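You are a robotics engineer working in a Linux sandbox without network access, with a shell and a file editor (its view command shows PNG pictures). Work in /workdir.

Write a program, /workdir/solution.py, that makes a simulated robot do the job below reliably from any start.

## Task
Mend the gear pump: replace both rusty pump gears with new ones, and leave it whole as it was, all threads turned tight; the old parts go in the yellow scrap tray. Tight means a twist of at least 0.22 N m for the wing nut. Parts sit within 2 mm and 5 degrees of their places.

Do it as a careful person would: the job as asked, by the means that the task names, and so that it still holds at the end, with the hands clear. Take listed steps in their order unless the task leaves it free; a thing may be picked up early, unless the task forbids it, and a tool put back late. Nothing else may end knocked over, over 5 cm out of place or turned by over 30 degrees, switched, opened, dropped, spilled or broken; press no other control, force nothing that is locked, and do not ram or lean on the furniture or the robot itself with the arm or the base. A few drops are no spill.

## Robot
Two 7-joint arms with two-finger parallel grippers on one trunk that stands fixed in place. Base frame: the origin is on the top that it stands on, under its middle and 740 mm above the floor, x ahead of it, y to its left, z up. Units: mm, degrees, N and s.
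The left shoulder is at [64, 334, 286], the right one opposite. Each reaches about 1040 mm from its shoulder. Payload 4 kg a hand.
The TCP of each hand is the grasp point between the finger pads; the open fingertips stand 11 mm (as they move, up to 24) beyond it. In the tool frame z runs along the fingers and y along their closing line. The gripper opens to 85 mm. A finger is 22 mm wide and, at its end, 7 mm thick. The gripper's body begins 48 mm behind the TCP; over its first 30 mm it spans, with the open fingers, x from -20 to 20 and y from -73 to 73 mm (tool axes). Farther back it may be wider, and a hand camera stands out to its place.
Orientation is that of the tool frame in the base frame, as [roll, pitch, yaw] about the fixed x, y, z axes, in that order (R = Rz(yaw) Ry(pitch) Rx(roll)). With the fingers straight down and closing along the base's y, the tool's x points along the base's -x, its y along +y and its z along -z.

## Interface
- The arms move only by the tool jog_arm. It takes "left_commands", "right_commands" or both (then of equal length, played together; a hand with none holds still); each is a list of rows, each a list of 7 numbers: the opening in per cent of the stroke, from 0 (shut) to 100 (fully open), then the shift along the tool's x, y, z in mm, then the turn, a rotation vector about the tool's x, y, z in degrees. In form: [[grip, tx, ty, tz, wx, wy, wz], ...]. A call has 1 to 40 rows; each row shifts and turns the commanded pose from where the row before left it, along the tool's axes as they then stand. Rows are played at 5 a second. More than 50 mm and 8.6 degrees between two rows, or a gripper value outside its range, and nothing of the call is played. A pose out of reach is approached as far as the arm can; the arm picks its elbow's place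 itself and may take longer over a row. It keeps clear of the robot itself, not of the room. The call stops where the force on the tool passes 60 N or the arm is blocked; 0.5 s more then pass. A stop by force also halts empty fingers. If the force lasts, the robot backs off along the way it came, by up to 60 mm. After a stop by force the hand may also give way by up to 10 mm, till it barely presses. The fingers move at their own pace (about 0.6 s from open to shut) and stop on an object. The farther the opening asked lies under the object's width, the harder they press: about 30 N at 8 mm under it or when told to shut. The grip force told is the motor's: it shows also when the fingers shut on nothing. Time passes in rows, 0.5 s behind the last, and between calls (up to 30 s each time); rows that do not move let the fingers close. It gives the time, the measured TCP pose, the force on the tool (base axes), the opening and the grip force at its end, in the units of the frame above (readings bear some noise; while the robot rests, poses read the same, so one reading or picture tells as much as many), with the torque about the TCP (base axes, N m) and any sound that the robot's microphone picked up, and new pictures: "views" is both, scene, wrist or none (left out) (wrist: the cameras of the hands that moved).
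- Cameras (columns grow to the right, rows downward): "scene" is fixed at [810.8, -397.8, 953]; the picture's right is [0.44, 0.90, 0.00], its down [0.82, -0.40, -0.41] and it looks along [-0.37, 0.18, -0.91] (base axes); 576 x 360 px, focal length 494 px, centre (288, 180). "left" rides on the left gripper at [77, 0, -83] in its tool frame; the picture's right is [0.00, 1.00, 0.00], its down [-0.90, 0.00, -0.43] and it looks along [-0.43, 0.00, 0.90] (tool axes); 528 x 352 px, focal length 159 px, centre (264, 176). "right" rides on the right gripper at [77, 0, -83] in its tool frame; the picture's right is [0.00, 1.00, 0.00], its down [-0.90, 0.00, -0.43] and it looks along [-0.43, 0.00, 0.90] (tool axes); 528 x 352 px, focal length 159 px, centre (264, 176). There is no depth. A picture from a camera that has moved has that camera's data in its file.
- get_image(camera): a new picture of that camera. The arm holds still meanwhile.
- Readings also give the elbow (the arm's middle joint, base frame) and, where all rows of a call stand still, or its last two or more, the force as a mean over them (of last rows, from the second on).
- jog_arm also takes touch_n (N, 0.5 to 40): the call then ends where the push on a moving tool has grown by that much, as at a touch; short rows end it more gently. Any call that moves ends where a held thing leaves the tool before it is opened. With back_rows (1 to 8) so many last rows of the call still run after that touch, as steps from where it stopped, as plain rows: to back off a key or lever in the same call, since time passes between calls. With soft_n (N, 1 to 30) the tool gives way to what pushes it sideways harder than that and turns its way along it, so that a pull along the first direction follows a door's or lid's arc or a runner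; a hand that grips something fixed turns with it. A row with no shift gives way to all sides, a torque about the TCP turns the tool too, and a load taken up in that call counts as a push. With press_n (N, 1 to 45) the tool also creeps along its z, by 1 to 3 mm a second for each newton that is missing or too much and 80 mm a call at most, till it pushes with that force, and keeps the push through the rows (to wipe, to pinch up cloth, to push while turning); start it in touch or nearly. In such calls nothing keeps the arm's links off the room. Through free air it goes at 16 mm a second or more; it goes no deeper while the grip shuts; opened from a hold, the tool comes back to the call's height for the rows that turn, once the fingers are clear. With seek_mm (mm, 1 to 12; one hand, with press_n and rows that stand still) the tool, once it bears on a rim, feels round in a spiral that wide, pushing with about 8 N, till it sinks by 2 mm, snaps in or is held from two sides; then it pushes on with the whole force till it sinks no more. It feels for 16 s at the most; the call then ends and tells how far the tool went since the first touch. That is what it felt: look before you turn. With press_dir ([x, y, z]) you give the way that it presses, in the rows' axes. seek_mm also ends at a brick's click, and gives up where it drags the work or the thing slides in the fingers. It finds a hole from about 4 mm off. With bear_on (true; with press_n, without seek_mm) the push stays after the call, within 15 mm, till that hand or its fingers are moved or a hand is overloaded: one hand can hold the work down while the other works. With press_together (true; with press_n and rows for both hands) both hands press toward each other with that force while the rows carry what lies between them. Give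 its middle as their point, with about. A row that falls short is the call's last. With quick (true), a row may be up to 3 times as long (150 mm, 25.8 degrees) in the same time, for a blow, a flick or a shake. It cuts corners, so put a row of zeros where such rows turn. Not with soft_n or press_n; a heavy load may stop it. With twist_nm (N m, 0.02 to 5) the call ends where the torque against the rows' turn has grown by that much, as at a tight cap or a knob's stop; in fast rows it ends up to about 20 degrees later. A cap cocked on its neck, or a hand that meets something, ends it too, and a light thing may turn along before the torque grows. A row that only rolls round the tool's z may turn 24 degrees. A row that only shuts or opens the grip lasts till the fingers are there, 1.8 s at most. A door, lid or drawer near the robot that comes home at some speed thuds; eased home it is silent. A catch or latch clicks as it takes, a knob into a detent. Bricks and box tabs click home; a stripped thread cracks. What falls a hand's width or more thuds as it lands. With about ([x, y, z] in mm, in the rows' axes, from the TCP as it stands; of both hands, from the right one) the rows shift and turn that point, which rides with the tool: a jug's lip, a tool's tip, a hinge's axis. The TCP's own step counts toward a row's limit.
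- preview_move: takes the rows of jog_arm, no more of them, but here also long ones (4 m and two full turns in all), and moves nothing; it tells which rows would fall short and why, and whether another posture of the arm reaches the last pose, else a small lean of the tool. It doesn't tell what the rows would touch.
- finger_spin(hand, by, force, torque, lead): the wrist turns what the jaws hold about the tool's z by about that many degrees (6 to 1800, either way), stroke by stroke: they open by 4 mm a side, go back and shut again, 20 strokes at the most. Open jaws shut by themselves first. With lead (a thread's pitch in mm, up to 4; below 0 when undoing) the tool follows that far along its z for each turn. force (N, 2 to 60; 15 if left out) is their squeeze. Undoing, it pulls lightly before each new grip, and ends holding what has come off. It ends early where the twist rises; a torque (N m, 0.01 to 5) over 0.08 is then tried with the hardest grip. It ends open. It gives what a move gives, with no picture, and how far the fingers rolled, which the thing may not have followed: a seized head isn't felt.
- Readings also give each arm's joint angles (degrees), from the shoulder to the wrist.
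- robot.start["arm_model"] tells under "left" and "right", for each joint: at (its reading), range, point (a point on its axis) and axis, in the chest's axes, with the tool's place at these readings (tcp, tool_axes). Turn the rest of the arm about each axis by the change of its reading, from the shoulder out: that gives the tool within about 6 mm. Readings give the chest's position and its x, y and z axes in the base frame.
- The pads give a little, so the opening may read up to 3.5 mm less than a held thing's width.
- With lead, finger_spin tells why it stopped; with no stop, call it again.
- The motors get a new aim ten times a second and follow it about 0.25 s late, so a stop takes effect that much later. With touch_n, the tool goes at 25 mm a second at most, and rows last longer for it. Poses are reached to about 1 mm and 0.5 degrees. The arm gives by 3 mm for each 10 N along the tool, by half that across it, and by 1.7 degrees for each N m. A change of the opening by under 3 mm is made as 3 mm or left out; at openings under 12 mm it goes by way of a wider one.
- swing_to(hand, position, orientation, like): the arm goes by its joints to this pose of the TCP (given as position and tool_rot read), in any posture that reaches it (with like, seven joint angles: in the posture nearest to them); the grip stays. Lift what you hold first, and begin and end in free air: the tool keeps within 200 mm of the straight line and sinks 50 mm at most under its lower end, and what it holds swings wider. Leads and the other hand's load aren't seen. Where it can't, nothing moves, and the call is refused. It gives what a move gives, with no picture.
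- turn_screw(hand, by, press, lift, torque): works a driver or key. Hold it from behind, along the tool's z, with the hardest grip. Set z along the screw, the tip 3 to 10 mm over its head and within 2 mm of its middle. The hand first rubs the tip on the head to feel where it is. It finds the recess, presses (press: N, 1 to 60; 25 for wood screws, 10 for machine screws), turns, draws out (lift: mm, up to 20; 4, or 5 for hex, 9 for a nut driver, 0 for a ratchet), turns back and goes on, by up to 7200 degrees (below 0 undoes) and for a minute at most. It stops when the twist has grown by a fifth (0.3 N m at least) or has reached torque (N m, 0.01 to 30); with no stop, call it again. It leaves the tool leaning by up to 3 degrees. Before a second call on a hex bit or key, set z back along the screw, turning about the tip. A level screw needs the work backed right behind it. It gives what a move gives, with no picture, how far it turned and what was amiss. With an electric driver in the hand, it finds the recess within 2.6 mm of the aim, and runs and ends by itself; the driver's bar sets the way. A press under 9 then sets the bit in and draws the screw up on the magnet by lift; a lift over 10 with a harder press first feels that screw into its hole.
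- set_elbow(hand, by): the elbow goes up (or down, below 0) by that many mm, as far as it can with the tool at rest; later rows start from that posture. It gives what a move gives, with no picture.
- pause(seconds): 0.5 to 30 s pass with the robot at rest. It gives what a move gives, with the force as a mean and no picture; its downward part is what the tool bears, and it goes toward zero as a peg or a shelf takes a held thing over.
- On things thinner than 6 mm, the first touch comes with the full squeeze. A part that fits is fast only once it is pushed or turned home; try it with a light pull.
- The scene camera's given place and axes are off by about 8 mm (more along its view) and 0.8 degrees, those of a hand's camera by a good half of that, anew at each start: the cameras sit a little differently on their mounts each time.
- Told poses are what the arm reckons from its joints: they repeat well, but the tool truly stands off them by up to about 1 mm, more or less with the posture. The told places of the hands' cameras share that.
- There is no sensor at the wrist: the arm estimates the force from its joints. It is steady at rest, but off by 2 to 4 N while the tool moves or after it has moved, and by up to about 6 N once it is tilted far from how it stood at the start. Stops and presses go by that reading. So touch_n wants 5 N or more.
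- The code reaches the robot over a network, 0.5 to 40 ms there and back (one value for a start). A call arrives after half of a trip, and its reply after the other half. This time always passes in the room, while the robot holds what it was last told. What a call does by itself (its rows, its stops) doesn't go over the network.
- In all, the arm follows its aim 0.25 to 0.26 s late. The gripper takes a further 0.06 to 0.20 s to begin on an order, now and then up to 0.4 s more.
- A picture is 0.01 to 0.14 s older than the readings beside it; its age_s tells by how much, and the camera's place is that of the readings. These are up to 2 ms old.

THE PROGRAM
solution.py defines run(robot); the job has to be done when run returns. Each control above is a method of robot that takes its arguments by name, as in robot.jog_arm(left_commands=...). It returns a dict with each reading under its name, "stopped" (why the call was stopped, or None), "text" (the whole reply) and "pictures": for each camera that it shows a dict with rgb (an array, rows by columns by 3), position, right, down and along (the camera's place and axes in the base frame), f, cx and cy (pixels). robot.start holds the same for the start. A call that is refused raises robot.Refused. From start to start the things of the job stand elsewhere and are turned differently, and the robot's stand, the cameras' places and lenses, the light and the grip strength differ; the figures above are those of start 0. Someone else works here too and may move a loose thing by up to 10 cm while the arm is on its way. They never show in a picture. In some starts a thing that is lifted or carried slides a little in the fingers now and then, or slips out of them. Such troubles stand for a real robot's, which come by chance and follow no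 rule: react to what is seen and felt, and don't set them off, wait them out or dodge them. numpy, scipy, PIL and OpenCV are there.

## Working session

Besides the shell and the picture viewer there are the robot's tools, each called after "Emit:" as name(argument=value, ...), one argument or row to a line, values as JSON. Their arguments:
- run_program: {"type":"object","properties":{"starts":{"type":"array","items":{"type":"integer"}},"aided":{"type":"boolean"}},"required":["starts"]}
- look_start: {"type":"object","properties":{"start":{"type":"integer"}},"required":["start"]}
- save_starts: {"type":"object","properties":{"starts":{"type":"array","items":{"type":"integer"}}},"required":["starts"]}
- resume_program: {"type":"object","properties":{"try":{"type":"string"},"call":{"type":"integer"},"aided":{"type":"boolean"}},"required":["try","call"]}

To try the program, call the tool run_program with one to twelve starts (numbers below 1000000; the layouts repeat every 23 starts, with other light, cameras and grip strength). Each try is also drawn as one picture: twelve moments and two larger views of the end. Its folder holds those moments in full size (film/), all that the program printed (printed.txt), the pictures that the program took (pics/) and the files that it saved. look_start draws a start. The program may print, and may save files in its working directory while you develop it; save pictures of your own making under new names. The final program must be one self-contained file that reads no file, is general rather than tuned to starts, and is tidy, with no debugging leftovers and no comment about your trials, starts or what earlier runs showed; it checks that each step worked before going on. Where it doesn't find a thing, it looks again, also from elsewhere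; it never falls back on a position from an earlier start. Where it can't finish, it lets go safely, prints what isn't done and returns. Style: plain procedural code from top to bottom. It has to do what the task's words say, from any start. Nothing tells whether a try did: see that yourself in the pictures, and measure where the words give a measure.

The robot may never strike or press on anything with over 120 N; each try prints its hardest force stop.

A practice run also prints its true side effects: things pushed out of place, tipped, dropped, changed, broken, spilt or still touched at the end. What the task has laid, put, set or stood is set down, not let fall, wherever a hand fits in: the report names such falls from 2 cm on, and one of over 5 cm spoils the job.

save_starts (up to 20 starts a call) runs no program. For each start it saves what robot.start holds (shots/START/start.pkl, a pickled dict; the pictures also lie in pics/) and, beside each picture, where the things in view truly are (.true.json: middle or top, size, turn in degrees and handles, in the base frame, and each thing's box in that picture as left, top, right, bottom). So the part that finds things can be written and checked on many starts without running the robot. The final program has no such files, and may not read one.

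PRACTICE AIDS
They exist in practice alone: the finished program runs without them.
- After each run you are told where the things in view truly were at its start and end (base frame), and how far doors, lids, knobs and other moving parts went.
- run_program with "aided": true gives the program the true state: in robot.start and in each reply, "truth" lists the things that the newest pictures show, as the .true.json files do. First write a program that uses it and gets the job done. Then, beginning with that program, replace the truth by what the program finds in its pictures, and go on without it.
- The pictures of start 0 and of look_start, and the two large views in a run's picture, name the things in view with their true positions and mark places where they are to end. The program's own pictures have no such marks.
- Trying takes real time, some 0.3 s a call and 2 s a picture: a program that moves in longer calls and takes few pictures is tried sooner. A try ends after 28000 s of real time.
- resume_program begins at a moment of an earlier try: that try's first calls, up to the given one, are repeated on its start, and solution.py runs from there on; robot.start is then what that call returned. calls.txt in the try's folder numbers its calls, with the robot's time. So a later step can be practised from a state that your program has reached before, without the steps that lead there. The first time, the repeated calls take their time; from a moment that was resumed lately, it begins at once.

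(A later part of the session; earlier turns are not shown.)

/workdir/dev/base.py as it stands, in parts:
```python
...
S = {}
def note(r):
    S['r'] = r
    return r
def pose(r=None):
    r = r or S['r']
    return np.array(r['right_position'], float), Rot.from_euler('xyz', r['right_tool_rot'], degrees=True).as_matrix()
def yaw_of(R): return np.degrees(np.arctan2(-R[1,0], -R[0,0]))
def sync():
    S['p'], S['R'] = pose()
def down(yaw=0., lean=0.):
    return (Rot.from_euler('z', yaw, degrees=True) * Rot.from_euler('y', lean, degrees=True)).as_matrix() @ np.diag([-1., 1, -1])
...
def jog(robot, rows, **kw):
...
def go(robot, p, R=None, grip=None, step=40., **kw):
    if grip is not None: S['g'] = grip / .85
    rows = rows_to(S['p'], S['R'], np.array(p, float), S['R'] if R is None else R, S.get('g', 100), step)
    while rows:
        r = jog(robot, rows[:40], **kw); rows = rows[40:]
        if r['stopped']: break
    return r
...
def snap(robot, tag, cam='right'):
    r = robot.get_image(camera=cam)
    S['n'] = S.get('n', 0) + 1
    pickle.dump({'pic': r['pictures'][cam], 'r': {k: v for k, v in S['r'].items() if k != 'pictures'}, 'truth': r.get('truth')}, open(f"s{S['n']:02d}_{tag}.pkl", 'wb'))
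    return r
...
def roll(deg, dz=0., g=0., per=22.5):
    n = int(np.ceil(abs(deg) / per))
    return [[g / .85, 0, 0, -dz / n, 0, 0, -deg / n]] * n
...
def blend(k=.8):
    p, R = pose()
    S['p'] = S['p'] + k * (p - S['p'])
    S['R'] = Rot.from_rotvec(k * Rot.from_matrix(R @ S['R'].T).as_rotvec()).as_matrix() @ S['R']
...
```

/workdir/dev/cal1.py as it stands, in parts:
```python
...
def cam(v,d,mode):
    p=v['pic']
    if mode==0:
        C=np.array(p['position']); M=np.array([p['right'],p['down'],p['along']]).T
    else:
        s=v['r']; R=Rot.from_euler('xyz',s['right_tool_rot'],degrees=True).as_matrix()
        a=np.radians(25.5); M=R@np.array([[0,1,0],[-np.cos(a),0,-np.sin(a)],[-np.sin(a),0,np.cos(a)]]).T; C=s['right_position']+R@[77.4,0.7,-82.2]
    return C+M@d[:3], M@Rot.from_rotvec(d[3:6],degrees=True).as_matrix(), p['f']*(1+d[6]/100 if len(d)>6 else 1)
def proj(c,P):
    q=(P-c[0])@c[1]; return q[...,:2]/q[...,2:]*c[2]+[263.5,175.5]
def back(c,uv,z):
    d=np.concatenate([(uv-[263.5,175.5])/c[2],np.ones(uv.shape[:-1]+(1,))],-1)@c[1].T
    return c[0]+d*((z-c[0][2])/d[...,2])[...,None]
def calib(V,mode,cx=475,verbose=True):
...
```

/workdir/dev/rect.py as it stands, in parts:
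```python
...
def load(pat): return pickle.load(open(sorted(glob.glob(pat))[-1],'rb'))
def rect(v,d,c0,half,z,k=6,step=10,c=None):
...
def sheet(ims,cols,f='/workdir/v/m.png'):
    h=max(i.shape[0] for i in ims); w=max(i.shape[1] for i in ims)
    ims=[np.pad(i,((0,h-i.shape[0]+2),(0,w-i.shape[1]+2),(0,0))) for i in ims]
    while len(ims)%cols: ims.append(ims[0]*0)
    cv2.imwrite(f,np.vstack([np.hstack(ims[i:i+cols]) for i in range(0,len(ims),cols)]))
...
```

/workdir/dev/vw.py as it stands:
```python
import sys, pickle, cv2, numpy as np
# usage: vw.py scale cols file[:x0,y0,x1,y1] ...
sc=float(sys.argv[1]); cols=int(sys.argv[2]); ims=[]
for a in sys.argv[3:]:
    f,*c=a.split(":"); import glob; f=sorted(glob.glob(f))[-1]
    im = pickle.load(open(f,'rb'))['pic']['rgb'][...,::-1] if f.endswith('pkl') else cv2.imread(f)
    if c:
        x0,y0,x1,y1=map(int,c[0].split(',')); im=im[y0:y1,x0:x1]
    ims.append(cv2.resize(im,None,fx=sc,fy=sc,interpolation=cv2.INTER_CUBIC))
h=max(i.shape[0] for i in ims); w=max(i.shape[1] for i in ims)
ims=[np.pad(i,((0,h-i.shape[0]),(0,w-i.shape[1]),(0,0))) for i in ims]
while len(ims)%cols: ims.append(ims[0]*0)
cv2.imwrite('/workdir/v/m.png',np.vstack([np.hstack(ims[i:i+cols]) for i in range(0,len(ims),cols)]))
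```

Emit:
resume_program(
  try="012_start5",
  call=63,
  aided=true,
)

```text
start 5: the program ran to its end; ended at 159 s after 25 calls; force stops 0; side effects: none; picture: runs/013_start5/film.png
truly, at the start (base frame, mm): new pump gear middle [565.0, -268.0, 37.0], turned -171.0 degrees; new pump gear middle [605.0, -337.0, 37.0], turned -138.0 degrees; bronze wear plate middle [475.0, -183.0, 64.0], turned 0.0 degrees; red pump cover middle [475.0, -183.0, 79.0], turned 0.0 degrees; wing nut middle [432.0, -183.0, 97.0], turned 0.0 degrees; wing nut middle [518.0, -183.0, 97.0], turned 0.0 degrees; scrap top [690.0, -140.0, 16.0], turned 0.0 degrees; gear pump leaflet middle [400.0, 119.0, 133.0], turned 8.0 degrees; red pump body middle [475.0, -183.0, 56.0], turned 0.0 degrees; gear pump job board middle [475.0, -195.0, 11.0], turned 0.0 degrees; yellow scrap tray middle [690.0, -140.0, 26.0], turned 0.0 degrees
truly, at the end (base frame, mm): new pump gear middle [565.0, -268.0, 37.0], turned -171.0 degrees; new pump gear middle [605.0, -337.0, 37.0], turned -138.0 degrees; bronze wear plate middle [475.0, -184.0, 64.0], turned 0.0 degrees; red pump cover middle [475.0, -184.0, 79.0], turned 0.0 degrees; wing nut middle [432.0, -183.0, 105.0], turned 165.0 degrees; wing nut middle [518.0, -183.0, 97.0], turned 0.0 degrees; scrap top [690.0, -140.0, 16.0], turned 0.0 degrees; red pump body middle [475.0, -184.0, 56.0], turned 0.0 degrees; gear pump job board middle [475.0, -195.0, 11.0], turned 0.0 degrees; yellow scrap tray middle [690.0, -140.0, 26.0], turned 0.0 degrees; gear pump leaflet middle [400.0, 119.0, 133.0], turned 8.0 degrees
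TRUE wing nut [433.0, -184.0, 108.0] yaw 172.0 tilt 1 [97.0, 119.0]; wing nut [518.0, -183.0, 97.0] yaw 0.0 tilt 0 [86.0, 108.0]; red pump body [475.0, -184.0, 56.0] yaw 0.0 tilt 0 [12.0, 100.0]
back t 138.3 [ 432.5 -183.2  120.5] yaw -179.7 err [ 0.5  -0.2   0.38] [-0.4 -0.   0.3] F [1.3, 1.9, 2.7] Tz 0.03 op 49.6 0.0    
   TRUE wing nut [432.0, -184.0, 105.0] yaw 167.0 tilt 0 [94.0, 115.0]; wing nut [518.0, -183.0, 97.0] yaw 0.0 tilt 0 [86.0, 108.0]; red pump body [475.0, -184.0, 56.0] yaw 0.0 tilt 0 [12.0, 100.0]
stroke13 t 141.5 [ 432.3 -184.2  121.5] yaw 0.3 err [ 0.3  -1.2   0.75] [ 0.1 -0.1  0.3] F [-3.2, 1.0, 1.7] Tz -0.07 op 15.5 41.9    
   TRUE wing nut [432.0, -184.0, 106.0] yaw -13.0 tilt 0 [95.0, 117.0]; wing nut [518.0, -183.0, 97.0] yaw 0.0 tilt 0 [86.0, 108.0]; red pump body [475.0, -184.0, 56.0] yaw 0.0 tilt 0 [12.0, 100.0]
pull t 142.7 [ 432.4 -183.9  123.3] yaw 0.3 err [ 0.4  -0.9   0.05] [ 0.1 -0.1  0.3] F [1.1, -0.5, 1.0] Tz -0.13 op 15.5 41.7    
   TRUE wing nut [432.0, -183.0, 108.0] yaw -13.0 tilt 0 [97.0, 119.0]; wing nut [518.0, -183.0, 97.0] yaw 0.0 tilt 0 [86.0, 108.0]; red pump body [475.0, -184.0, 56.0] yaw 0.0 tilt 0 [12.0, 100.0]
back t 147.4 [ 432.4 -183.4  120.4] yaw -179.8 err [ 0.4  -0.4  -0.35] [-0.2 -0.1  0.2] F [1.1, -0.4, 2.5] Tz 0.09 op 50.5 0.2    
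   TRUE wing nut [432.0, -183.0, 105.0] yaw -13.0 tilt 0 [94.0, 115.0]; wing nut [518.0, -183.0, 97.0] yaw 0.0 tilt 0 [86.0, 108.0]; red pump body [475.0, -184.0, 56.0] yaw 0.0 tilt 0 [12.0, 100.0]
stroke14 t 151.7 [ 431.9 -183.5  121.8] yaw 0.3 err [-0.1  -0.5   0.42] [-0.1  0.2  0.3] F [0.9, -0.8, 1.6] Tz 0.08 op 15.5 42.2    
   TRUE wing nut [432.0, -183.0, 106.0] yaw 167.0 tilt 1 [94.0, 117.0]; wing nut [518.0, -183.0, 97.0] yaw 0.0 tilt 0 [86.0, 108.0]; red pump body [475.0, -184.0, 56.0] yaw 0.0 tilt 0 [12.0, 100.0]
pull t 152.9 [ 431.7 -183.6  123.7] yaw 0.3 err [-0.3  -0.6  -0.17] [-0.1  0.2  0.3] F [1.3, -1.9, 1.0] Tz -0.06 op 15.5 41.5    
   TRUE wing nut [432.0, -183.0, 108.0] yaw 167.0 tilt 1 [96.0, 119.0]; wing nut [518.0, -183.0, 97.0] yaw 0.0 tilt 0 [86.0, 108.0]; red pump body [475.0, -184.0, 56.0] yaw 0.0 tilt 0 [12.0, 100.0]
back t 158.5 [ 432.6 -183.6  122.1] yaw -179.7 err [ 0.6  -0.6   0.72] [-0.1 -0.   0.3] F [-1.3, 0.5, 2.8] Tz 0.04 op 50.8 0.1    
   TRUE wing nut [432.0, -183.0, 105.0] yaw 165.0 tilt 0 [94.0, 115.0]; wing nut [518.0, -183.0, 97.0] yaw 0.0 tilt 0 [86.0, 108.0]; red pump body [475.0, -184.0, 56.0] yaw 0.0 tilt 0 [12.0, 100.0]
```

```bash
cd /workdir; head -8 runs/013_start5/printed.txt | cut -c1-250; grep -h "nut off" runs/01[12]*/printed.txt | tr '\n' ' '; cat > dev/t5.py <<'EOF'
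def run(robot):
    note(robot.start); sync(); S['g']=50/.85
    xy=np.array([432.,-183]); S['p']=np.array([*xy,112+.625*12]); S['R']=down(-180)
    def look(tag):
        r=snap(robot,tag); q=S['r']; w=[t for t in r['truth'] if 'wing' in t['name'] or 'body' in t['name']]
        print(tag, pose()[0], q['right_opening'], q['right_ft_torque'][2], q['right_ft_force'], (q['stopped'] or '')[:60], [(t['centre'],t['yaw'],t['tilt']) for t in w if t['centre'][0]<500])
    for i in range(12,30):
        jog(robot, [[0] * 7] + roll(180, dz=.625)); look('s%d'%i)
        jog(robot, [[0, 0, 0, -2.5, 0, 0, 0], [0] * 7, [0] * 7])
        jog(robot, [[0, 0, 0, 2.5, 0, 0, 0]])
        jog(robot, [[50 / .85] + [0] * 6] + roll(-180, g=50)); blend(.5); go(robot, [*xy, 112 + .625 * (13+i%2)], down(-180))
EOF
cat dev/base.py dev/t5.py > solution.py
```

```text
start t 129.1 [ 432.4 -183.7  119.6] yaw -179.8 err [ 0.4 -0.7  0.1] [-0.  -0.   0.2] F [0.4, -0.2, 0.5] Tz 0.17 op 49.6 0.0    
   TRUE wing nut [432.0, -184.0, 105.0] yaw -8.0 tilt 0 [94.0, 115.0]; wing nut [518.0, -183.0, 97.0] yaw 0.0 tilt 0 [86.0, 108.0]; red pump body [475.0, -184.0, 56.0] yaw 0.0 tilt 0 [12.0, 100.0]
stroke12 t 132.4 [ 432.3 -184.2  121.1] yaw 0.4 err [ 0.3  -1.2   0.97] [-0.   0.1  0.4] F [-5.7, 0.5, 1.8] Tz 0.16 op 15.5 41.7    
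   TRUE wing nut [432.0, -184.0, 106.0] yaw 172.0 tilt 1 [95.0, 117.0]; wing nut [518.0, -183.0, 97.0] yaw 0.0 tilt 0 [86.0, 108.0]; red pump body [475.0, -184.0, 56.0] yaw 0.0 tilt 0 [12.0, 100.0]
pull t 133.6 [ 432.3 -184.3  122.7] yaw 0.4 err [ 0.3  -1.3   0.08] [ 0.1 -0.2  0.4] F [-3.3, 0.6, 0.2] Tz -0.06 op 15.5 41.3    
   TRUE wing nut [433.0, -184.0, 108.0] yaw 172.0 tilt 1 [97.0, 119.0]; wing nut [518.0, -183.0, 97.0] yaw 0.0 tilt 0 [86.0, 108.0]; red pump body [475.0, -184.0, 56.0] yaw 0.0 tilt 0 [12.0, 100.0]
back t 138.3 [ 432.5 -183.2  120.5] yaw -179.7 err [ 0.5  -0.2   0.38] [-0.4 -0.   0.3] F [1.3, 1.9, 2.7] Tz 0.03 op 49.6 0.0    
   TRUE wing nut [432.0, -184.0, 105.0] yaw 167.0 tilt 0 [94.0, 115.0]; wing nut [518.0, -183.0, 97.0] yaw 0.0 tilt 0 [86.0, 108.0]; red pump body [475.0, -184.0, 56.0] yaw 0.0 tilt 0 [12.0, 100.0]
nut off 13 t 178.0 [ 432.2 -183.   123.9] yaw 0.2 err [0.2  0.   0.65] [-0.3  0.2  0.2] F [0.6, 0.1, 2.5] Tz -0.06 op 16.1 33.8 [-20.2, 46.4, -67.9, 109.0, 49.8, 61.6, 111.2]    nut off 12 t 299.1 [ 517.8 -183.3  122.6] yaw 0.0 err [-0.2  -0.3  -0.03] [-0.2 -0.3 -0. ] F [2.6, -0.8, 1.0] Tz -0.06 op 16.1 33.0 [-20.8, 63.7, -81.4, 93.7, 64.4, 80.8, 111.2]    nut off 12 t 140.3 [ 482.1 -183.9  122.3] yaw 0.2 err [ 0.1  -0.9  -0.33] [-0.   0.1  0.2] F [-0.3, 0.4, -1.0] Tz -0.15 op 16.0 34.0 [-19.6, 51.5, -68.1, 100.4, 52.2, 66.5, 115.4]    nut off 12 t 263.9 [ 567.2 -182.9  122.6] yaw -0.1 err [-0.8   0.1  -0.03] [-0.1  0.2 -0.1] F [-1.9, -1.9, -1.4] Tz 0.05 op 16.0 33.6 [-17.6, 64.3, -76.7, 82.8, 62.4, 81.5, 119.9]    nut off 12 nut off 12 nut off 12 nut off 12 nut off 14 nut off 11 nut off 12 nut off 12 
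```

Emit:
resume_program(
  try="012_start5",
  call=63,
  aided=true,
)

```text
start 5: the program ran to its end; ended at 306 s after 108 calls; force stops 0; side effects: none; picture: runs/014_start5/film.png
truly, at the start (base frame, mm): new pump gear middle [565.0, -268.0, 37.0], turned -171.0 degrees; new pump gear middle [605.0, -337.0, 37.0], turned -138.0 degrees; bronze wear plate middle [475.0, -183.0, 64.0], turned 0.0 degrees; red pump cover middle [475.0, -183.0, 79.0], turned 0.0 degrees; wing nut middle [432.0, -183.0, 97.0], turned 0.0 degrees; wing nut middle [518.0, -183.0, 97.0], turned 0.0 degrees; scrap top [690.0, -140.0, 16.0], turned 0.0 degrees; gear pump leaflet middle [400.0, 119.0, 133.0], turned 8.0 degrees; red pump body middle [475.0, -183.0, 56.0], turned 0.0 degrees; gear pump job board middle [475.0, -195.0, 11.0], turned 0.0 degrees; yellow scrap tray middle [690.0, -140.0, 26.0], turned 0.0 degrees
truly, at the end (base frame, mm): new pump gear middle [565.0, -268.0, 37.0], turned -171.0 degrees; new pump gear middle [605.0, -337.0, 37.0], turned -138.0 degrees; bronze wear plate middle [447.0, -154.0, 64.0], turned 161.0 degrees; red pump cover middle [447.0, -154.0, 79.0], turned 161.0 degrees; wing nut middle [488.0, -168.0, 105.0], turned 56.0 degrees; wing nut middle [407.0, -140.0, 97.0], turned 169.0 degrees; scrap top [690.0, -140.0, 16.0], turned 0.0 degrees; red pump body middle [447.0, -154.0, 56.0], turned 161.0 degrees; gear pump job board middle [475.0, -195.0, 11.0], turned 0.0 degrees; yellow scrap tray middle [690.0, -140.0, 26.0], turned 0.0 degrees; gear pump leaflet middle [400.0, 119.0, 133.0], turned 8.0 degrees
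s12 [ 432.  -184.1  121.5] 15.5 0.02 [-5.2, 0.4, 3.1]  [([433.0, -184.0, 107.0], 172.0, 1), ([475.0, -184.0, 56.0], 0.0, 0)]
s13 [ 433.9 -181.4  122.3] 16.1 -0.19 [1.0, 3.3, 1.7]  [([434.0, -181.0, 108.0], -25.0, 1), ([423.0, -95.0, 97.0], 97.0, 0), ([428.0, -138.0, 56.0], 97.0, 0)]
s14 [ 437.3 -186.1  122.5] 0.0 -0.06 [0.6, -1.1, 1.1] stopped in row 8 (right hand): the held thing left the tool; [([426.0, -170.0, 105.0], 5.0, 0), ([394.0, -90.0, 97.0], 112.0, 0), ([410.0, -130.0, 56.0], 112.0, 0)]
s15 [ 437.7 -187.6  120.9] 0.0 0.06 [1.1, -1.7, 0.2]  [([472.0, -147.0, 105.0], 33.0, 0), ([407.0, -90.0, 97.0], 139.0, 0), ([440.0, -118.0, 56.0], 139.0, 0)]
s16 [ 435.5 -186.5  121.7] 0.0 0.27 [-0.2, -2.7, 0.6]  [([407.0, -140.0, 97.0], 161.0, 0), ([447.0, -154.0, 56.0], 161.0, 0)]
s17 [ 433.9 -184.6  120.7] 0.0 0.09 [0.3, 2.0, 1.4]  [([407.0, -140.0, 97.0], 161.0, 0), ([447.0, -154.0, 56.0], 161.0, 0)]
s18 [ 433.2 -184.8  121.3] 0.0 0.17 [0.6, 0.2, 3.0]  [([407.0, -140.0, 97.0], 161.0, 0), ([447.0, -154.0, 56.0], 161.0, 0)]
s19 [ 432.  -183.3  120.7] 0.0 0.05 [1.1, -0.7, 1.2]  [([407.0, -140.0, 97.0], 161.0, 0), ([447.0, -154.0, 56.0], 161.0, 0)]
s20 [ 432.1 -183.5  121.3] 0.0 0.06 [0.8, -0.2, 2.2]  [([407.0, -140.0, 97.0], 162.0, 0), ([447.0, -154.0, 56.0], 161.0, 0)]
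s21 [ 432.5 -184.   120.8] 0.0 0.2 [-0.3, -0.5, 0.3]  [([407.0, -140.0, 97.0], 162.0, 0), ([447.0, -154.0, 56.0], 161.0, 0)]
s22 [ 432.4 -183.4  121.5] 0.0 0.13 [0.6, 0.3, 1.2]  [([407.0, -140.0, 97.0], 163.0, 0), ([447.0, -154.0, 56.0], 161.0, 0)]
s23 [ 432.6 -184.2  121.5] 0.0 0.06 [0.3, 1.7, 0.6]  [([407.0, -140.0, 97.0], 163.0, 0), ([447.0, -154.0, 56.0], 161.0, 0)]
s24 [ 431.8 -183.4  121.8] 0.0 0.12 [0.6, 0.3, 1.3]  [([407.0, -140.0, 97.0], 164.0, 0), ([447.0, -154.0, 56.0], 161.0, 0)]
s25 [ 431.8 -183.5  120.5] 0.0 0.05 [0.8, -0.2, 1.3]  [([407.0, -140.0, 97.0], 164.0, 0), ([447.0, -154.0, 56.0], 161.0, 0)]
s26 [ 432.3 -183.3  121.5] 0.0 0.02 [-0.3, 0.2, 1.5]  [([407.0, -140.0, 97.0], 165.0, 0), ([447.0, -154.0, 56.0], 161.0, 0)]
s27 [ 431.6 -183.1  120.7] 0.0 0.08 [0.2, 0.1, 1.5]  [([407.0, -140.0, 97.0], 165.0, 0), ([447.0, -154.0, 56.0], 161.0, 0)]
s28 [ 431.6 -181.9  120.8] 0.0 0.08 [1.1, 0.0, 0.5]  [([407.0, -140.0, 97.0], 169.0, 0), ([447.0, -154.0, 56.0], 161.0, 0)]
s29 [ 431.8 -182.8  121.5] 0.0 0.0 [-0.1, 0.1, 0.9]  [([407.0, -140.0, 97.0], 169.0, 0), ([447.0, -154.0, 56.0], 161.0, 0)]
```

```bash
cd /workdir; grep -h "pull" runs/011_start1/printed.txt runs/011_start3/printed.txt | cut -c1-140 | head -14; cat > dev/t5.py <<'EOF'
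def run(robot):
    note(robot.start); sync(); S['g']=50/.85
    xy=np.array([432.,-183]); S['p']=np.array([*xy,112+.625*12]); S['R']=down(-180)
    def look(tag):
        r=snap(robot,tag); q=S['r']; w=[t for t in r['truth'] if 'wing' in t['name'] or 'body' in t['name']]
        print(tag, pose()[0], round(yaw_of(pose()[1])), q['right_opening'], q['right_ft_torque'][2], q['right_ft_force'], (q['stopped'] or '')[:60], [(t['centre'],t['yaw'],t['tilt']) for t in w if t['centre'][0]<500])
    n=0
    for i in range(12,30):
        r=jog(robot, [[0] * 7] + roll(180, dz=.625), twist_nm=.5)
        if r['stopped']:
            look('JAM%d'%i); n+=1
            for k in range(3): jog(robot, roll(3)+[[0]*7]*2); look('  on')
            jog(robot, [[0, 0, 0, -2.5, 0, 0, 0], [0] * 7, [0] * 7]); look('  pull')
            jog(robot, [[0, 0, 0, -2.5, 0, 0, 0], [0] * 7, [0] * 7]); look('  pull')
            jog(robot, [[0, 0, 0, -2.5, 0, 0, 0], [0] * 7, [0] * 7]); look('  pull')
            return
        print(i, pose()[0], r['right_ft_force'], r['right_opening'])
        jog(robot, [[0, 0, 0, -2.5, 0, 0, 0], [0] * 7, [0] * 7])
        jog(robot, [[0, 0, 0, 2.5, 0, 0, 0]])
        jog(robot, [[50 / .85] + [0] * 6] + roll(-180, g=50)); blend(.5); go(robot, [*xy, 112 + .625 * (13+i%2)], down(-180))
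    look('end')
EOF
cat dev/base.py dev/t5.py > solution.py
```

```text
(no output)
```

Emit:
resume_program(
  try="012_start5",
  call=63,
  aided=true,
)

```text
start 5: the program ran to its end; ended at 298 s after 91 calls; force stops 0; side effects: none; picture: runs/015_start5/film.png
truly, at the start (base frame, mm): new pump gear middle [565.0, -268.0, 37.0], turned -171.0 degrees; new pump gear middle [605.0, -337.0, 37.0], turned -138.0 degrees; bronze wear plate middle [475.0, -183.0, 64.0], turned 0.0 degrees; red pump cover middle [475.0, -183.0, 79.0], turned 0.0 degrees; wing nut middle [432.0, -183.0, 97.0], turned 0.0 degrees; wing nut middle [518.0, -183.0, 97.0], turned 0.0 degrees; scrap top [690.0, -140.0, 16.0], turned 0.0 degrees; gear pump leaflet middle [400.0, 119.0, 133.0], turned 8.0 degrees; red pump body middle [475.0, -183.0, 56.0], turned 0.0 degrees; gear pump job board middle [475.0, -195.0, 11.0], turned 0.0 degrees; yellow scrap tray middle [690.0, -140.0, 26.0], turned 0.0 degrees
truly, at the end (base frame, mm): new pump gear middle [565.0, -268.0, 37.0], turned -171.0 degrees; new pump gear middle [605.0, -337.0, 37.0], turned -138.0 degrees; bronze wear plate middle [475.0, -183.0, 64.0], turned 0.0 degrees; red pump cover middle [475.0, -183.0, 79.0], turned 0.0 degrees; wing nut middle [432.0, -183.0, 105.0], turned -12.0 degrees; wing nut middle [518.0, -183.0, 97.0], turned 0.0 degrees; scrap top [690.0, -140.0, 16.0], turned 0.0 degrees; red pump body middle [475.0, -183.0, 56.0], turned 0.0 degrees; gear pump job board middle [475.0, -195.0, 11.0], turned 0.0 degrees; yellow scrap tray middle [690.0, -140.0, 26.0], turned 0.0 degrees; gear pump leaflet middle [400.0, 119.0, 133.0], turned 8.0 degrees
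12 [ 431.9 -184.1  120.6] [-2.3, -1.1, 0.9] 15.5
13 [ 432.6 -184.1  120.9] [-2.9, 0.1, 1.0] 15.5
14 [ 432.5 -184.2  121.5] [-0.9, 0.5, 1.5] 15.5
15 [ 432.7 -184.3  121.3] [-2.4, 0.3, 2.2] 15.5
16 [ 432.1 -183.8  121.6] [1.1, -2.6, 3.2] 15.5
17 [ 432.2 -183.4  121.2] [0.7, -1.6, 1.7] 15.5
18 [ 432.3 -184.3  122.5] [-1.4, 0.9, 2.3] 15.5
19 [ 432.3 -184.1  121.5] [-2.2, -1.0, 0.7] 15.5
20 [ 431.8 -184.   121.7] [-3.2, -0.1, 1.1] 15.5
21 [ 432.  -184.   121.3] [-2.6, 0.8, 1.9] 15.5
22 [ 432.  -184.   121.8] [-3.3, 0.0, 1.7] 15.5
23 [ 433.  -184.1  122.2] [-0.9, 2.9, 1.5] 15.5
24 [ 431.9 -184.   120.9] [0.2, -0.6, 1.1] 15.5
25 [ 432.3 -183.9  121.9] [-3.4, -0.2, 2.0] 15.5
26 [ 432.5 -184.   122.2] [-2.7, 0.2, 1.0] 15.5
27 [ 432.6 -184.1  122.3] [-2.0, 2.2, 0.7] 15.5
28 [ 432.6 -184.1  122.5] [-3.2, 0.3, 2.6] 15.5
29 [ 432.4 -184.   120.8] [-0.4, -0.6, 1.1] 15.5
end [ 432.3 -183.7  120.8] -180 50.8 0.1 [-0.2, 0.5, 2.0]  [([432.0, -183.0, 105.0], -12.0, 0), ([475.0, -183.0, 56.0], 0.0, 0)]
```

```bash
cd /workdir
ls runs/012_start2/*.pkl | xargs -n1 basename | sed 's/.pkl//' | tr '\n' ' '; R=runs/012_start2; python dev/vw.py 1.2 2 $R/s01_*.pkl $R/s02_*.pkl $R/s03_*.pkl $R/s04_*.pkl $R/s05_*.pkl $R/s06_*.pkl
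```

```text
s01_survey s02_scene s03_cal s04_cal s05_cal s06_cal s07_nut s08_held s09_up s100_set s101_tight s102_done s10_over s11_low s12_set s13_after s14_nut s15_held s16_up s17_over s18_low s19_set s20_after s21_hover s22_pre s23_held s24_up s25_over s26_low s27_set s28_after s29_hover s30_pre s31_held s32_up s33_over s34_low s35_set s36_after s37_hover s38_pre s39_held s40_up s41_over s42_low s43_set s44_after s45_hover s46_pre s47_held s48_up s49_over s50_low s51_set s52_after s53_hover s54_pre s55_held s56_up s57_over s58_low s59_set s60_after s61_hover s62_pre s63_held s64_up s65_over s66_low s67_set s68_after s69_hover s70_pre s71_held s72_up s73_over s74_low s75_set s76_after s77_hover s78_pre s79_held s80_up s81_over s82_low s83_set s84_after s85_hover s86_pre s87_held s88_up s89_over s90_low s91_set s92_tight s93_done s94_hover s95_pre s96_held s97_up s98_over s99_low 
```

View /workdir/v/m.png

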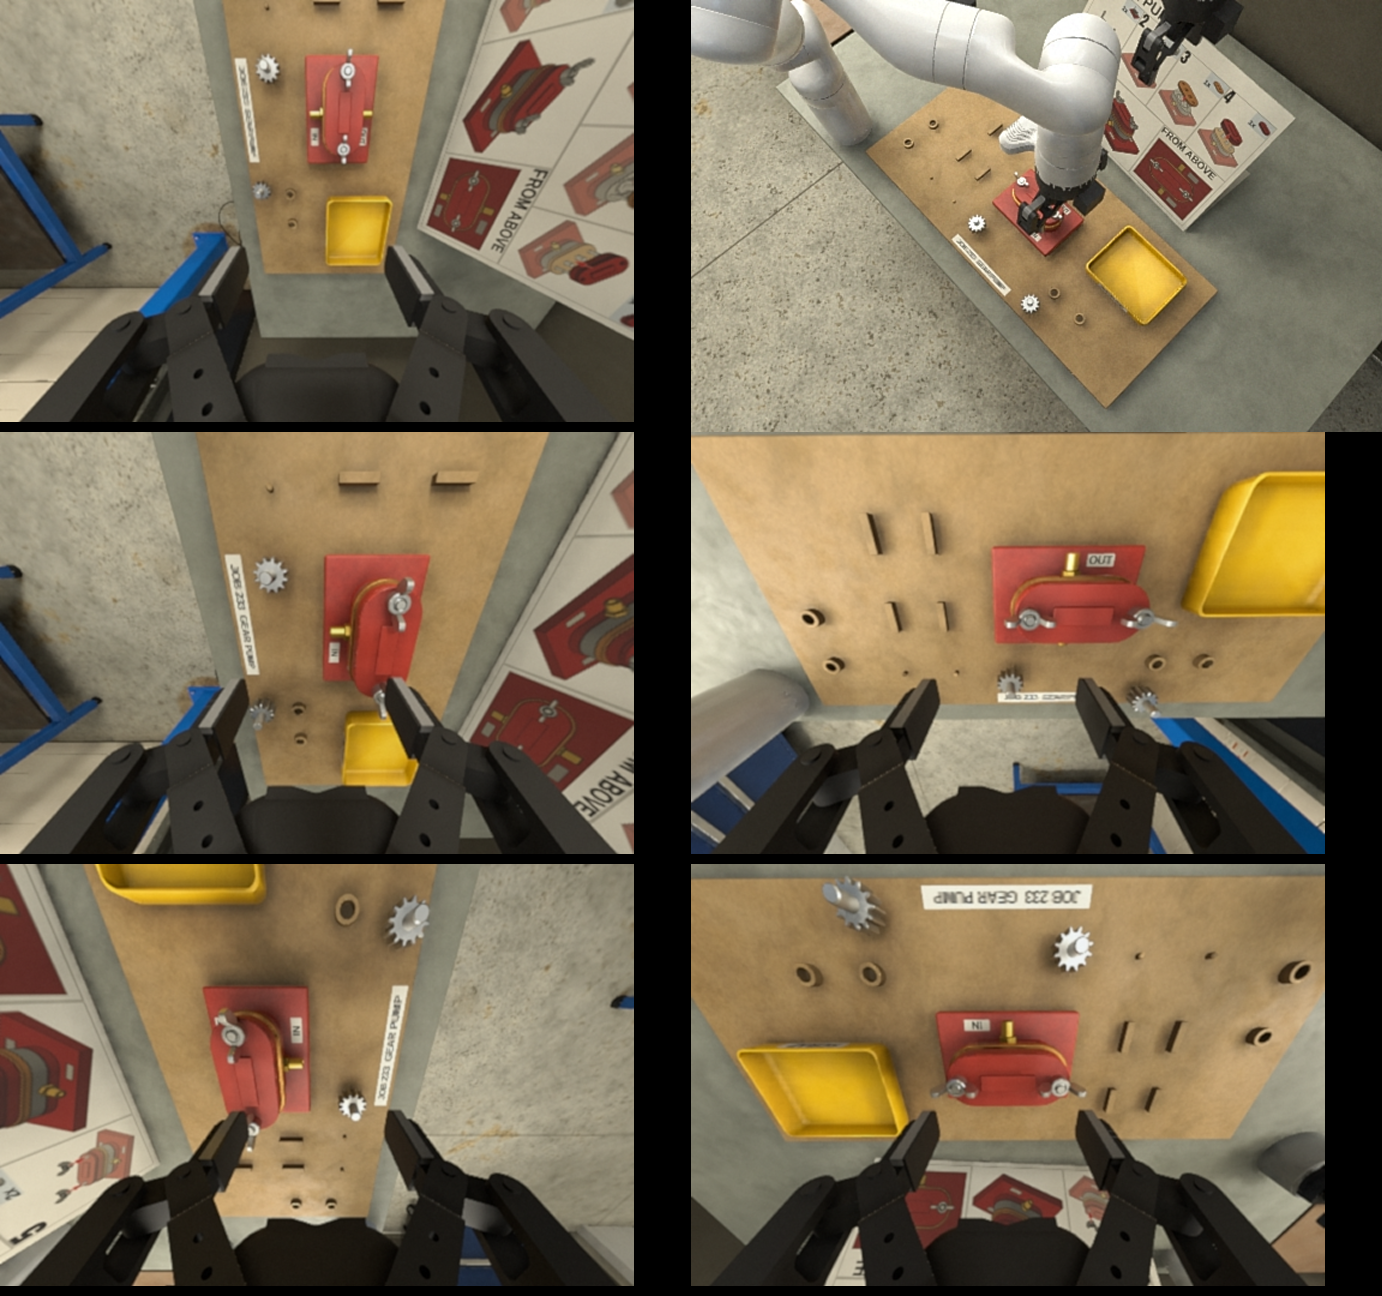

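```bash
cd /workdir; R=runs/012_start2; C=164,40,364,240; python dev/vw.py 1.7 4 $R/s61_*.pkl:$C $R/s62_*.pkl:$C $R/s63_*.pkl:$C $R/s65_*.pkl:$C $R/s66_*.pkl:$C $R/s68_*.pkl:$C $R/s37_*.pkl:$C $R/s44_*.pkl:$C $R/s69_*.pkl:$C $R/s71_*.pkl:$C $R/s73_*.pkl:$C $R/s74_*.pkl:$C $R/s77_*.pkl:$C $R/s81_*.pkl:$C $R/s85_*.pkl:$C $R/s90_*.pkl:$C
```

```text
(no output)
```

View /workdir/v/m.png

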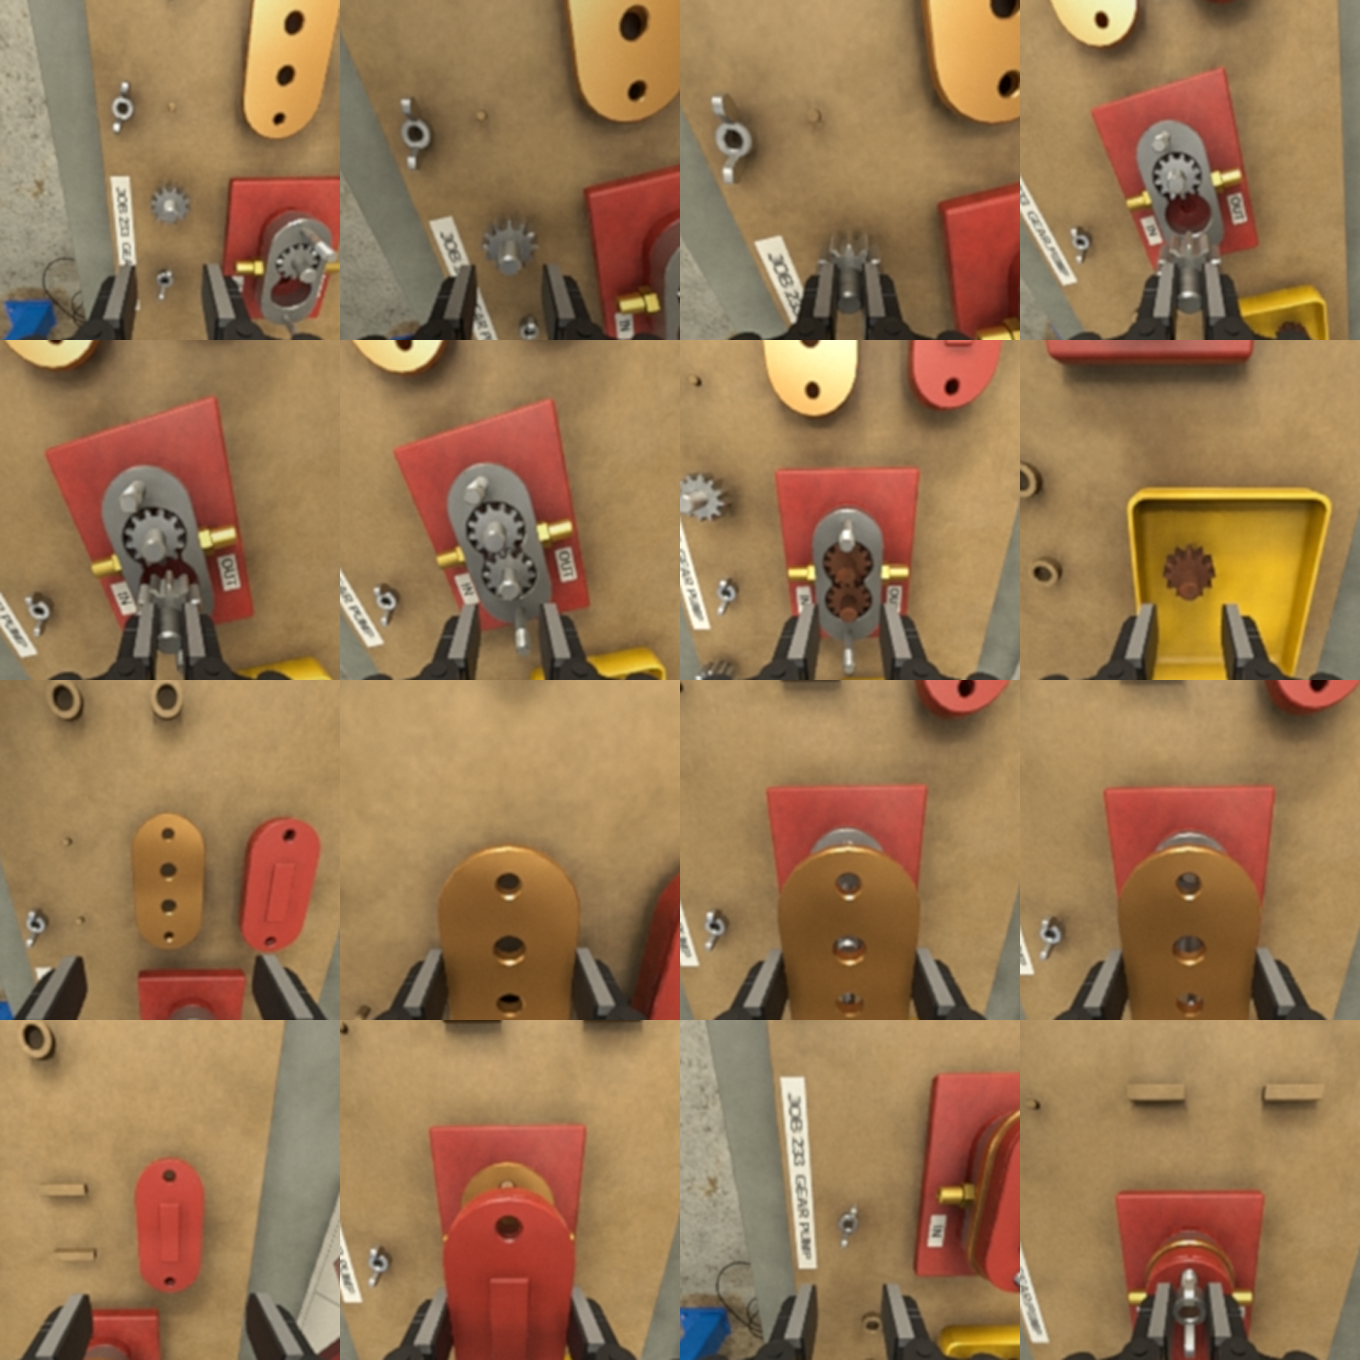

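```bash
cd /workdir; cat > dev/c2.py <<'EOF'
import sys; sys.path.insert(0,'dev')
from cal1 import *
for run in ['011_start1','011_start3','012_start2','012_start4','012_start5','012_start6']:
    fs=[f for f in sorted(glob.glob(f'runs/{run}/s0[1-6]_*.pkl')) if 'scene' not in f]
    V=[pickle.load(open(f,'rb')) for f in fs]
    b=[t for t in V[0]['truth'] if 'board' in t['name']][0]['centre'][0]
    for mode in (0,1):
        import io,contextlib
        s=io.StringIO()
        with contextlib.redirect_stdout(s): d,T=calib(V,mode,b)
        print(run,len(V),s.getvalue().split('\n')[2])
p=V[1]['pic']; print({k:v for k,v in p.items() if k!='rgb'}); print(V[1]['r']['right_position'],V[1]['r']['right_tool_rot'])
EOF
python dev/c2.py
```

```text
011_start1 5 0 [ 1.457 -0.97  11.046 -0.416 -0.064 -0.26 ] 72 0.3171056046917329
011_start1 5 1 [ 1.184 -0.756 11.575 -0.296  0.015 -0.367] 78 0.2758880223878464
011_start3 5 0 [ 0.805  1.956  2.219 -0.15   0.467  0.482] 139 0.15826052649163103
011_start3 5 1 [ 0.995  1.966  1.583 -0.142  0.39   0.623] 133 0.1632682105266099
012_start2 5 0 [-0.563  2.393 -3.538  0.32   0.024  0.114] 150 0.26048538785303776
012_start2 5 1 [-0.205  1.579 -2.005  0.215 -0.025  0.264] 161 0.19791883555394207
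012_start4 5 0 [ 2.249 -5.297  2.155  0.128 -0.758 -0.172] 270 0.2652604497597224
012_start4 5 1 [ 2.483 -5.602  4.105  0.133 -0.76  -0.201] 276 0.304640778145
012_start5 5 0 [ 1.68  -4.387 -0.059 -0.222  0.55  -0.226] 248 0.19214972553351117
012_start5 5 1 [ 1.829 -4.534  0.077 -0.264  0.504 -0.051] 251 0.17997216273928984
012_start6 5 0 [-0.093 -3.897 -9.75  -0.447  0.099  0.018] 63 0.36557432942404944
012_start6 5 1 [ 0.665 -4.083 -9.225 -0.479 -0.016 -0.066] 56 0.3101175963203957
{'position': array([ 447.3, -242.3,  232.3]), 'right': array([ 0.002,  1.   , -0.001]), 'down': array([ 0.901, -0.001,  0.434]), 'along': array([ 0.434, -0.001, -0.901]), 'f': 159.4, 'cx': 264.0, 'cy': 176.0, 'age_s': 0.038}
[525.3, -243.1, 150.5] [-180.0, 0.2, 180.0]/workdir/dev/cal1.py:29: RuntimeWarning: invalid value encountered in log
  L=np.log(s).astype(np.float32); T.append((cv2.GaussianBlur(L,(0,0),1)-cv2.GaussianBlur(L,(0,0),5),ok,c))
```

```bash
cd /workdir; cat > dev/ref.py <<'EOF'
import sys; sys.path.insert(0,'dev')
from cal1 import *
import os,re
def files(run): return sorted(glob.glob(f'runs/{run}/s*.pkl'),key=lambda f:int(re.search(r'/s(\d+)_',f).group(1)))
def calib2(V,cx,d,mode=0,srs=(3,2)):
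    X,Y=np.meshgrid(np.arange(cx-340,cx+340,1.),np.arange(-345,-45,1.),indexing='ij'); G=np.dstack([X,Y,X*0+12])
    for sr in srs:
        T=[]
        for v in V:
            c=cam(v,d,mode); uv=proj(c,G).astype(np.float32); rgb=v['pic']['rgb'].astype(np.float32)
            im=cv2.remap(rgb,uv[...,0],uv[...,1],cv2.INTER_CUBIC).clip(1,255)
            b=np.log(cv2.GaussianBlur(im,(0,0),1.5)); ch=np.dstack([b[...,0]-b[...,1],b[...,1]-b[...,2]])
            ins=(np.linalg.norm(G-c[0],axis=2)<290)&(((G-c[0])@c[1])[...,2]>10)&(im.sum(2)>120)
            m=np.median(ch[ins&(ch[...,0]>.15)&(ch[...,0]<.45)&(ch[...,1]>.3)&(ch[...,1]<.9)],0)
            ok=ins&(abs(ch[...,0]-m[0])<.07)&(abs(ch[...,1]-m[1])<.13)
            L=np.log(im.sum(2)).astype(np.float32); H=cv2.GaussianBlur(L,(0,0),1)-cv2.GaussianBlur(L,(0,0),4)
            ok&=abs(H)<.05
            ok=cv2.erode(ok.astype(np.uint8),np.ones((7,7)))
            T.append((H,ok,c))
        Mt=[]; h=14
        for i in range(len(V)):
            for j in range(i+1,len(V)):
                if np.linalg.norm(T[i][2][0]-T[j][2][0])<30: continue
                ok=cv2.erode(T[i][1]&T[j][1],np.ones((2*h+1,2*h+1)),borderValue=0)
                A=[];B=[]
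                for x in range(h+sr,680-h-sr,18):
                    for y in range(h+sr,300-h-sr,18):
                        if not ok[x,y]: continue
                        m=cv2.matchTemplate(T[j][0][x-h-sr:x+h+sr+1,y-h-sr:y+h+sr+1],T[i][0][x-h:x+h+1,y-h:y+h+1],cv2.TM_CCOEFF_NORMED)
                        a,b=np.unravel_index(m.argmax(),m.shape)
                        if m[a,b]<.6 or a in(0,2*sr) or b in(0,2*sr): continue
                        da=(m[a+1,b]-m[a-1,b])/2/(2*m[a,b]-m[a+1,b]-m[a-1,b]); db=(m[a,b+1]-m[a,b-1])/2/(2*m[a,b]-m[a,b+1]-m[a,b-1])
                        A.append(G[x,y]);B.append(G[x,y]+[a+da-sr,b+db-sr,0])
                if A: Mt.append((i,j,proj(T[i][2],np.array(A)),proj(T[j][2],np.array(B))))
        def res(d):
            cs=[cam(v,d,mode) for v in V]
            return np.concatenate([(back(cs[i],a,12)-back(cs[j],b,12))[:,:2] for i,j,a,b in Mt]).ravel()
        d=least_squares(res,d,loss='soft_l1',f_scale=.3).x
    return d,len(res(d))//2,np.median(abs(res(d)))
if __name__=='__main__':
    out={}
    for run in ['011_start1','011_start3','012_start2','012_start4','012_start5','012_start6']:
        fs=files(run); V=[pickle.load(open(f,'rb')) for f in fs[:6] if 'scene' not in f]
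        b=[t for t in V[0]['truth'] if 'board' in t['name']][0]['centre'][0]
        d0,_=calib(V,0,b,False); d5,n,r=calib2(V,b,d0); print(run,'5v',d5,n,r)
        more=[f for f in fs[6:(7 if run[-1]=='5' else 200)] if re.search('after|pre|nut|held',f)][:26]
        V+=[pickle.load(open(f,'rb')) for f in more]
        d,n,r=calib2(V,b,d5); print(run,len(V),d,n,r); out[run]=d
        d7,n,r=calib2(V,b,np.r_[d,0],srs=(2,)); print('    f free',d7,n,r)
    pickle.dump(out,open('dev/ref.pkl','wb'))
EOF
time python dev/ref.py 2>&1 | grep -v Warn
```

```text
  L=np.log(s).astype(np.float32); T.append((cv2.GaussianBlur(L,(0,0),1)-cv2.GaussianBlur(L,(0,0),5),ok,c))
  return _methods._mean(a, axis=axis, dtype=dtype,
  ret = um.true_divide(
011_start1 5v [ 0.903 -2.583 10.029 -0.903  0.015 -0.175] 18 0.20585741846355177
011_start1 31 [ 0.965 -0.264 12.478 -0.209  0.03  -0.082] 1016 0.2186399011149831
    f free [ 0.965 -0.267 12.363 -0.209  0.029 -0.084  0.074] 1028 0.21990143259959893
011_start3 5v [ 0.812  2.369  2.204 -0.044  0.441  0.569] 164 0.17760634996173508
011_start3 22 [ 1.037  2.069  1.08  -0.163  0.43   0.265] 2158 0.15678494142431987
    f free [ 1.063  2.11   1.344 -0.153  0.425  0.265 -0.145] 2159 0.1563688237628611
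012_start2 5v [-0.796  2.965 -4.366  0.414  0.124 -0.006] 95 0.18207184605492444
012_start2 31 [ 0.446  1.227 -0.677  0.166 -0.123  0.275] 2497 0.19558807918791388
    f free [ 0.441  1.264 -0.492  0.176 -0.12   0.275 -0.101] 2505 0.19651254685518182
012_start4 5v [ 2.175 -5.612  2.169  0.05  -0.737 -0.219] 138 0.2561659082594474
012_start4 31 [ 2.309 -4.696  2.21   0.284 -0.755 -0.072] 2905 0.21205284407693625
    f free [ 2.311 -4.775  1.759  0.262 -0.756 -0.074  0.254] 2898 0.21142237084152526
012_start5 5v [ 1.604 -4.461 -0.092 -0.235  0.57  -0.225] 138 0.20154006486561116
012_start5 6 [ 1.583 -4.279  0.391 -0.195  0.568 -0.18 ] 240 0.19651579387874563
    f free [ 1.623 -4.585 -1.264 -0.274  0.554 -0.171  0.783] 240 0.19240544890618594
012_start6 5v [  0.794  -3.974 -10.702  -0.595  -0.262   0.733] 10 0.1473751935697578
012_start6 31 [-0.439 -2.423 -8.897 -0.074  0.271 -0.266] 720 0.22317938060951548
    f free [-0.435 -2.344 -8.303 -0.059  0.273 -0.267 -0.364] 722 0.2177204548701539
real	0m27.321s
user	0m29.340s
sys	0m1.339s
```

```bash
cd /workdir; cat > dev/d1.py <<'EOF'
import sys; sys.path.insert(0,'dev')
from rect import *
ref=pickle.load(open('dev/ref.pkl','rb')); run='012_start4'; d=ref[run]
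from ref import files
fs=files(run); print(' '.join(f.split('/')[-1][:-4] for f in fs if 'hover' in f or 'after' in f))
def best(name,z,cond=lambda t:True):
    out=[]
    for f in fs:
        if 'scene' in f: continue
        v=pickle.load(open(f,'rb')); c=cam(v,d,0)
        for t in v['truth']:
            if name in t['name'] and cond(t) and abs(t['foot_top_z'][0]-z)<1.5:
                q=np.array(t['centre'])-c[0]; out.append((np.linalg.norm(q)+2*np.linalg.norm(q[:2]),f,t))
    s,f,t=min(out,key=lambda a:a[0]); print(name,s,f,t); v=pickle.load(open(f,'rb')); return v,cam(v,d,0),t
ims=[]
for name,z,dz,half,k in [('plate',22,8,(65,35),5),('cover',22,18,(65,35),5),('new',12,29,(25,25),9),('wing',12,10,(25,25),9)]:
    v,c,t=best(name,z); ims.append(rect(v,d,[int(x) for x in t['centre'][:2]],half,z+dz,k=k,c=c))
sheet(ims,2)
EOF
python dev/d1.py
```

```text
s07_hover s14_after s21_after s28_after s29_hover s36_after s37_hover s44_after s45_hover s52_after s53_hover s60_after s61_hover s68_after s69_hover s76_after s77_hover s84_after s85_hover s92_after s93_hover s102_hover
plate 283.8315122304632 runs/012_start4/s43_set.pkl {'name': 'bronze wear plate', 'centre': [310.0, -206.0, 26.0], 'size': [114.0, 56.0, 8.0], 'yaw': 0.0, 'tilt': 0, 'foot_top_z': [22.0, 30.0]}
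cover 280.6395592584889 runs/012_start4/s35_set.pkl {'name': 'red pump cover', 'centre': [309.0, -122.0, 33.0], 'size': [108.0, 50.0, 21.0], 'yaw': -1.0, 'tilt': 0, 'foot_top_z': [22.0, 43.0]}
new 139.2193654186554 runs/012_start4/s27_set.pkl {'name': 'new pump gear', 'centre': [475.0, -293.0, 37.0], 'size': [34.0, 34.0, 49.0], 'yaw': 0.0, 'tilt': 0, 'foot_top_z': [12.0, 61.0]}
wing 142.90493512450934 runs/012_start4/s71_held.pkl {'name': 'wing nut', 'centre': [384.0, -293.0, 23.0], 'size': [38.0, 16.0, 22.0], 'yaw': 167.0, 'tilt': 0, 'foot_top_z': [12.0, 34.0]}
```

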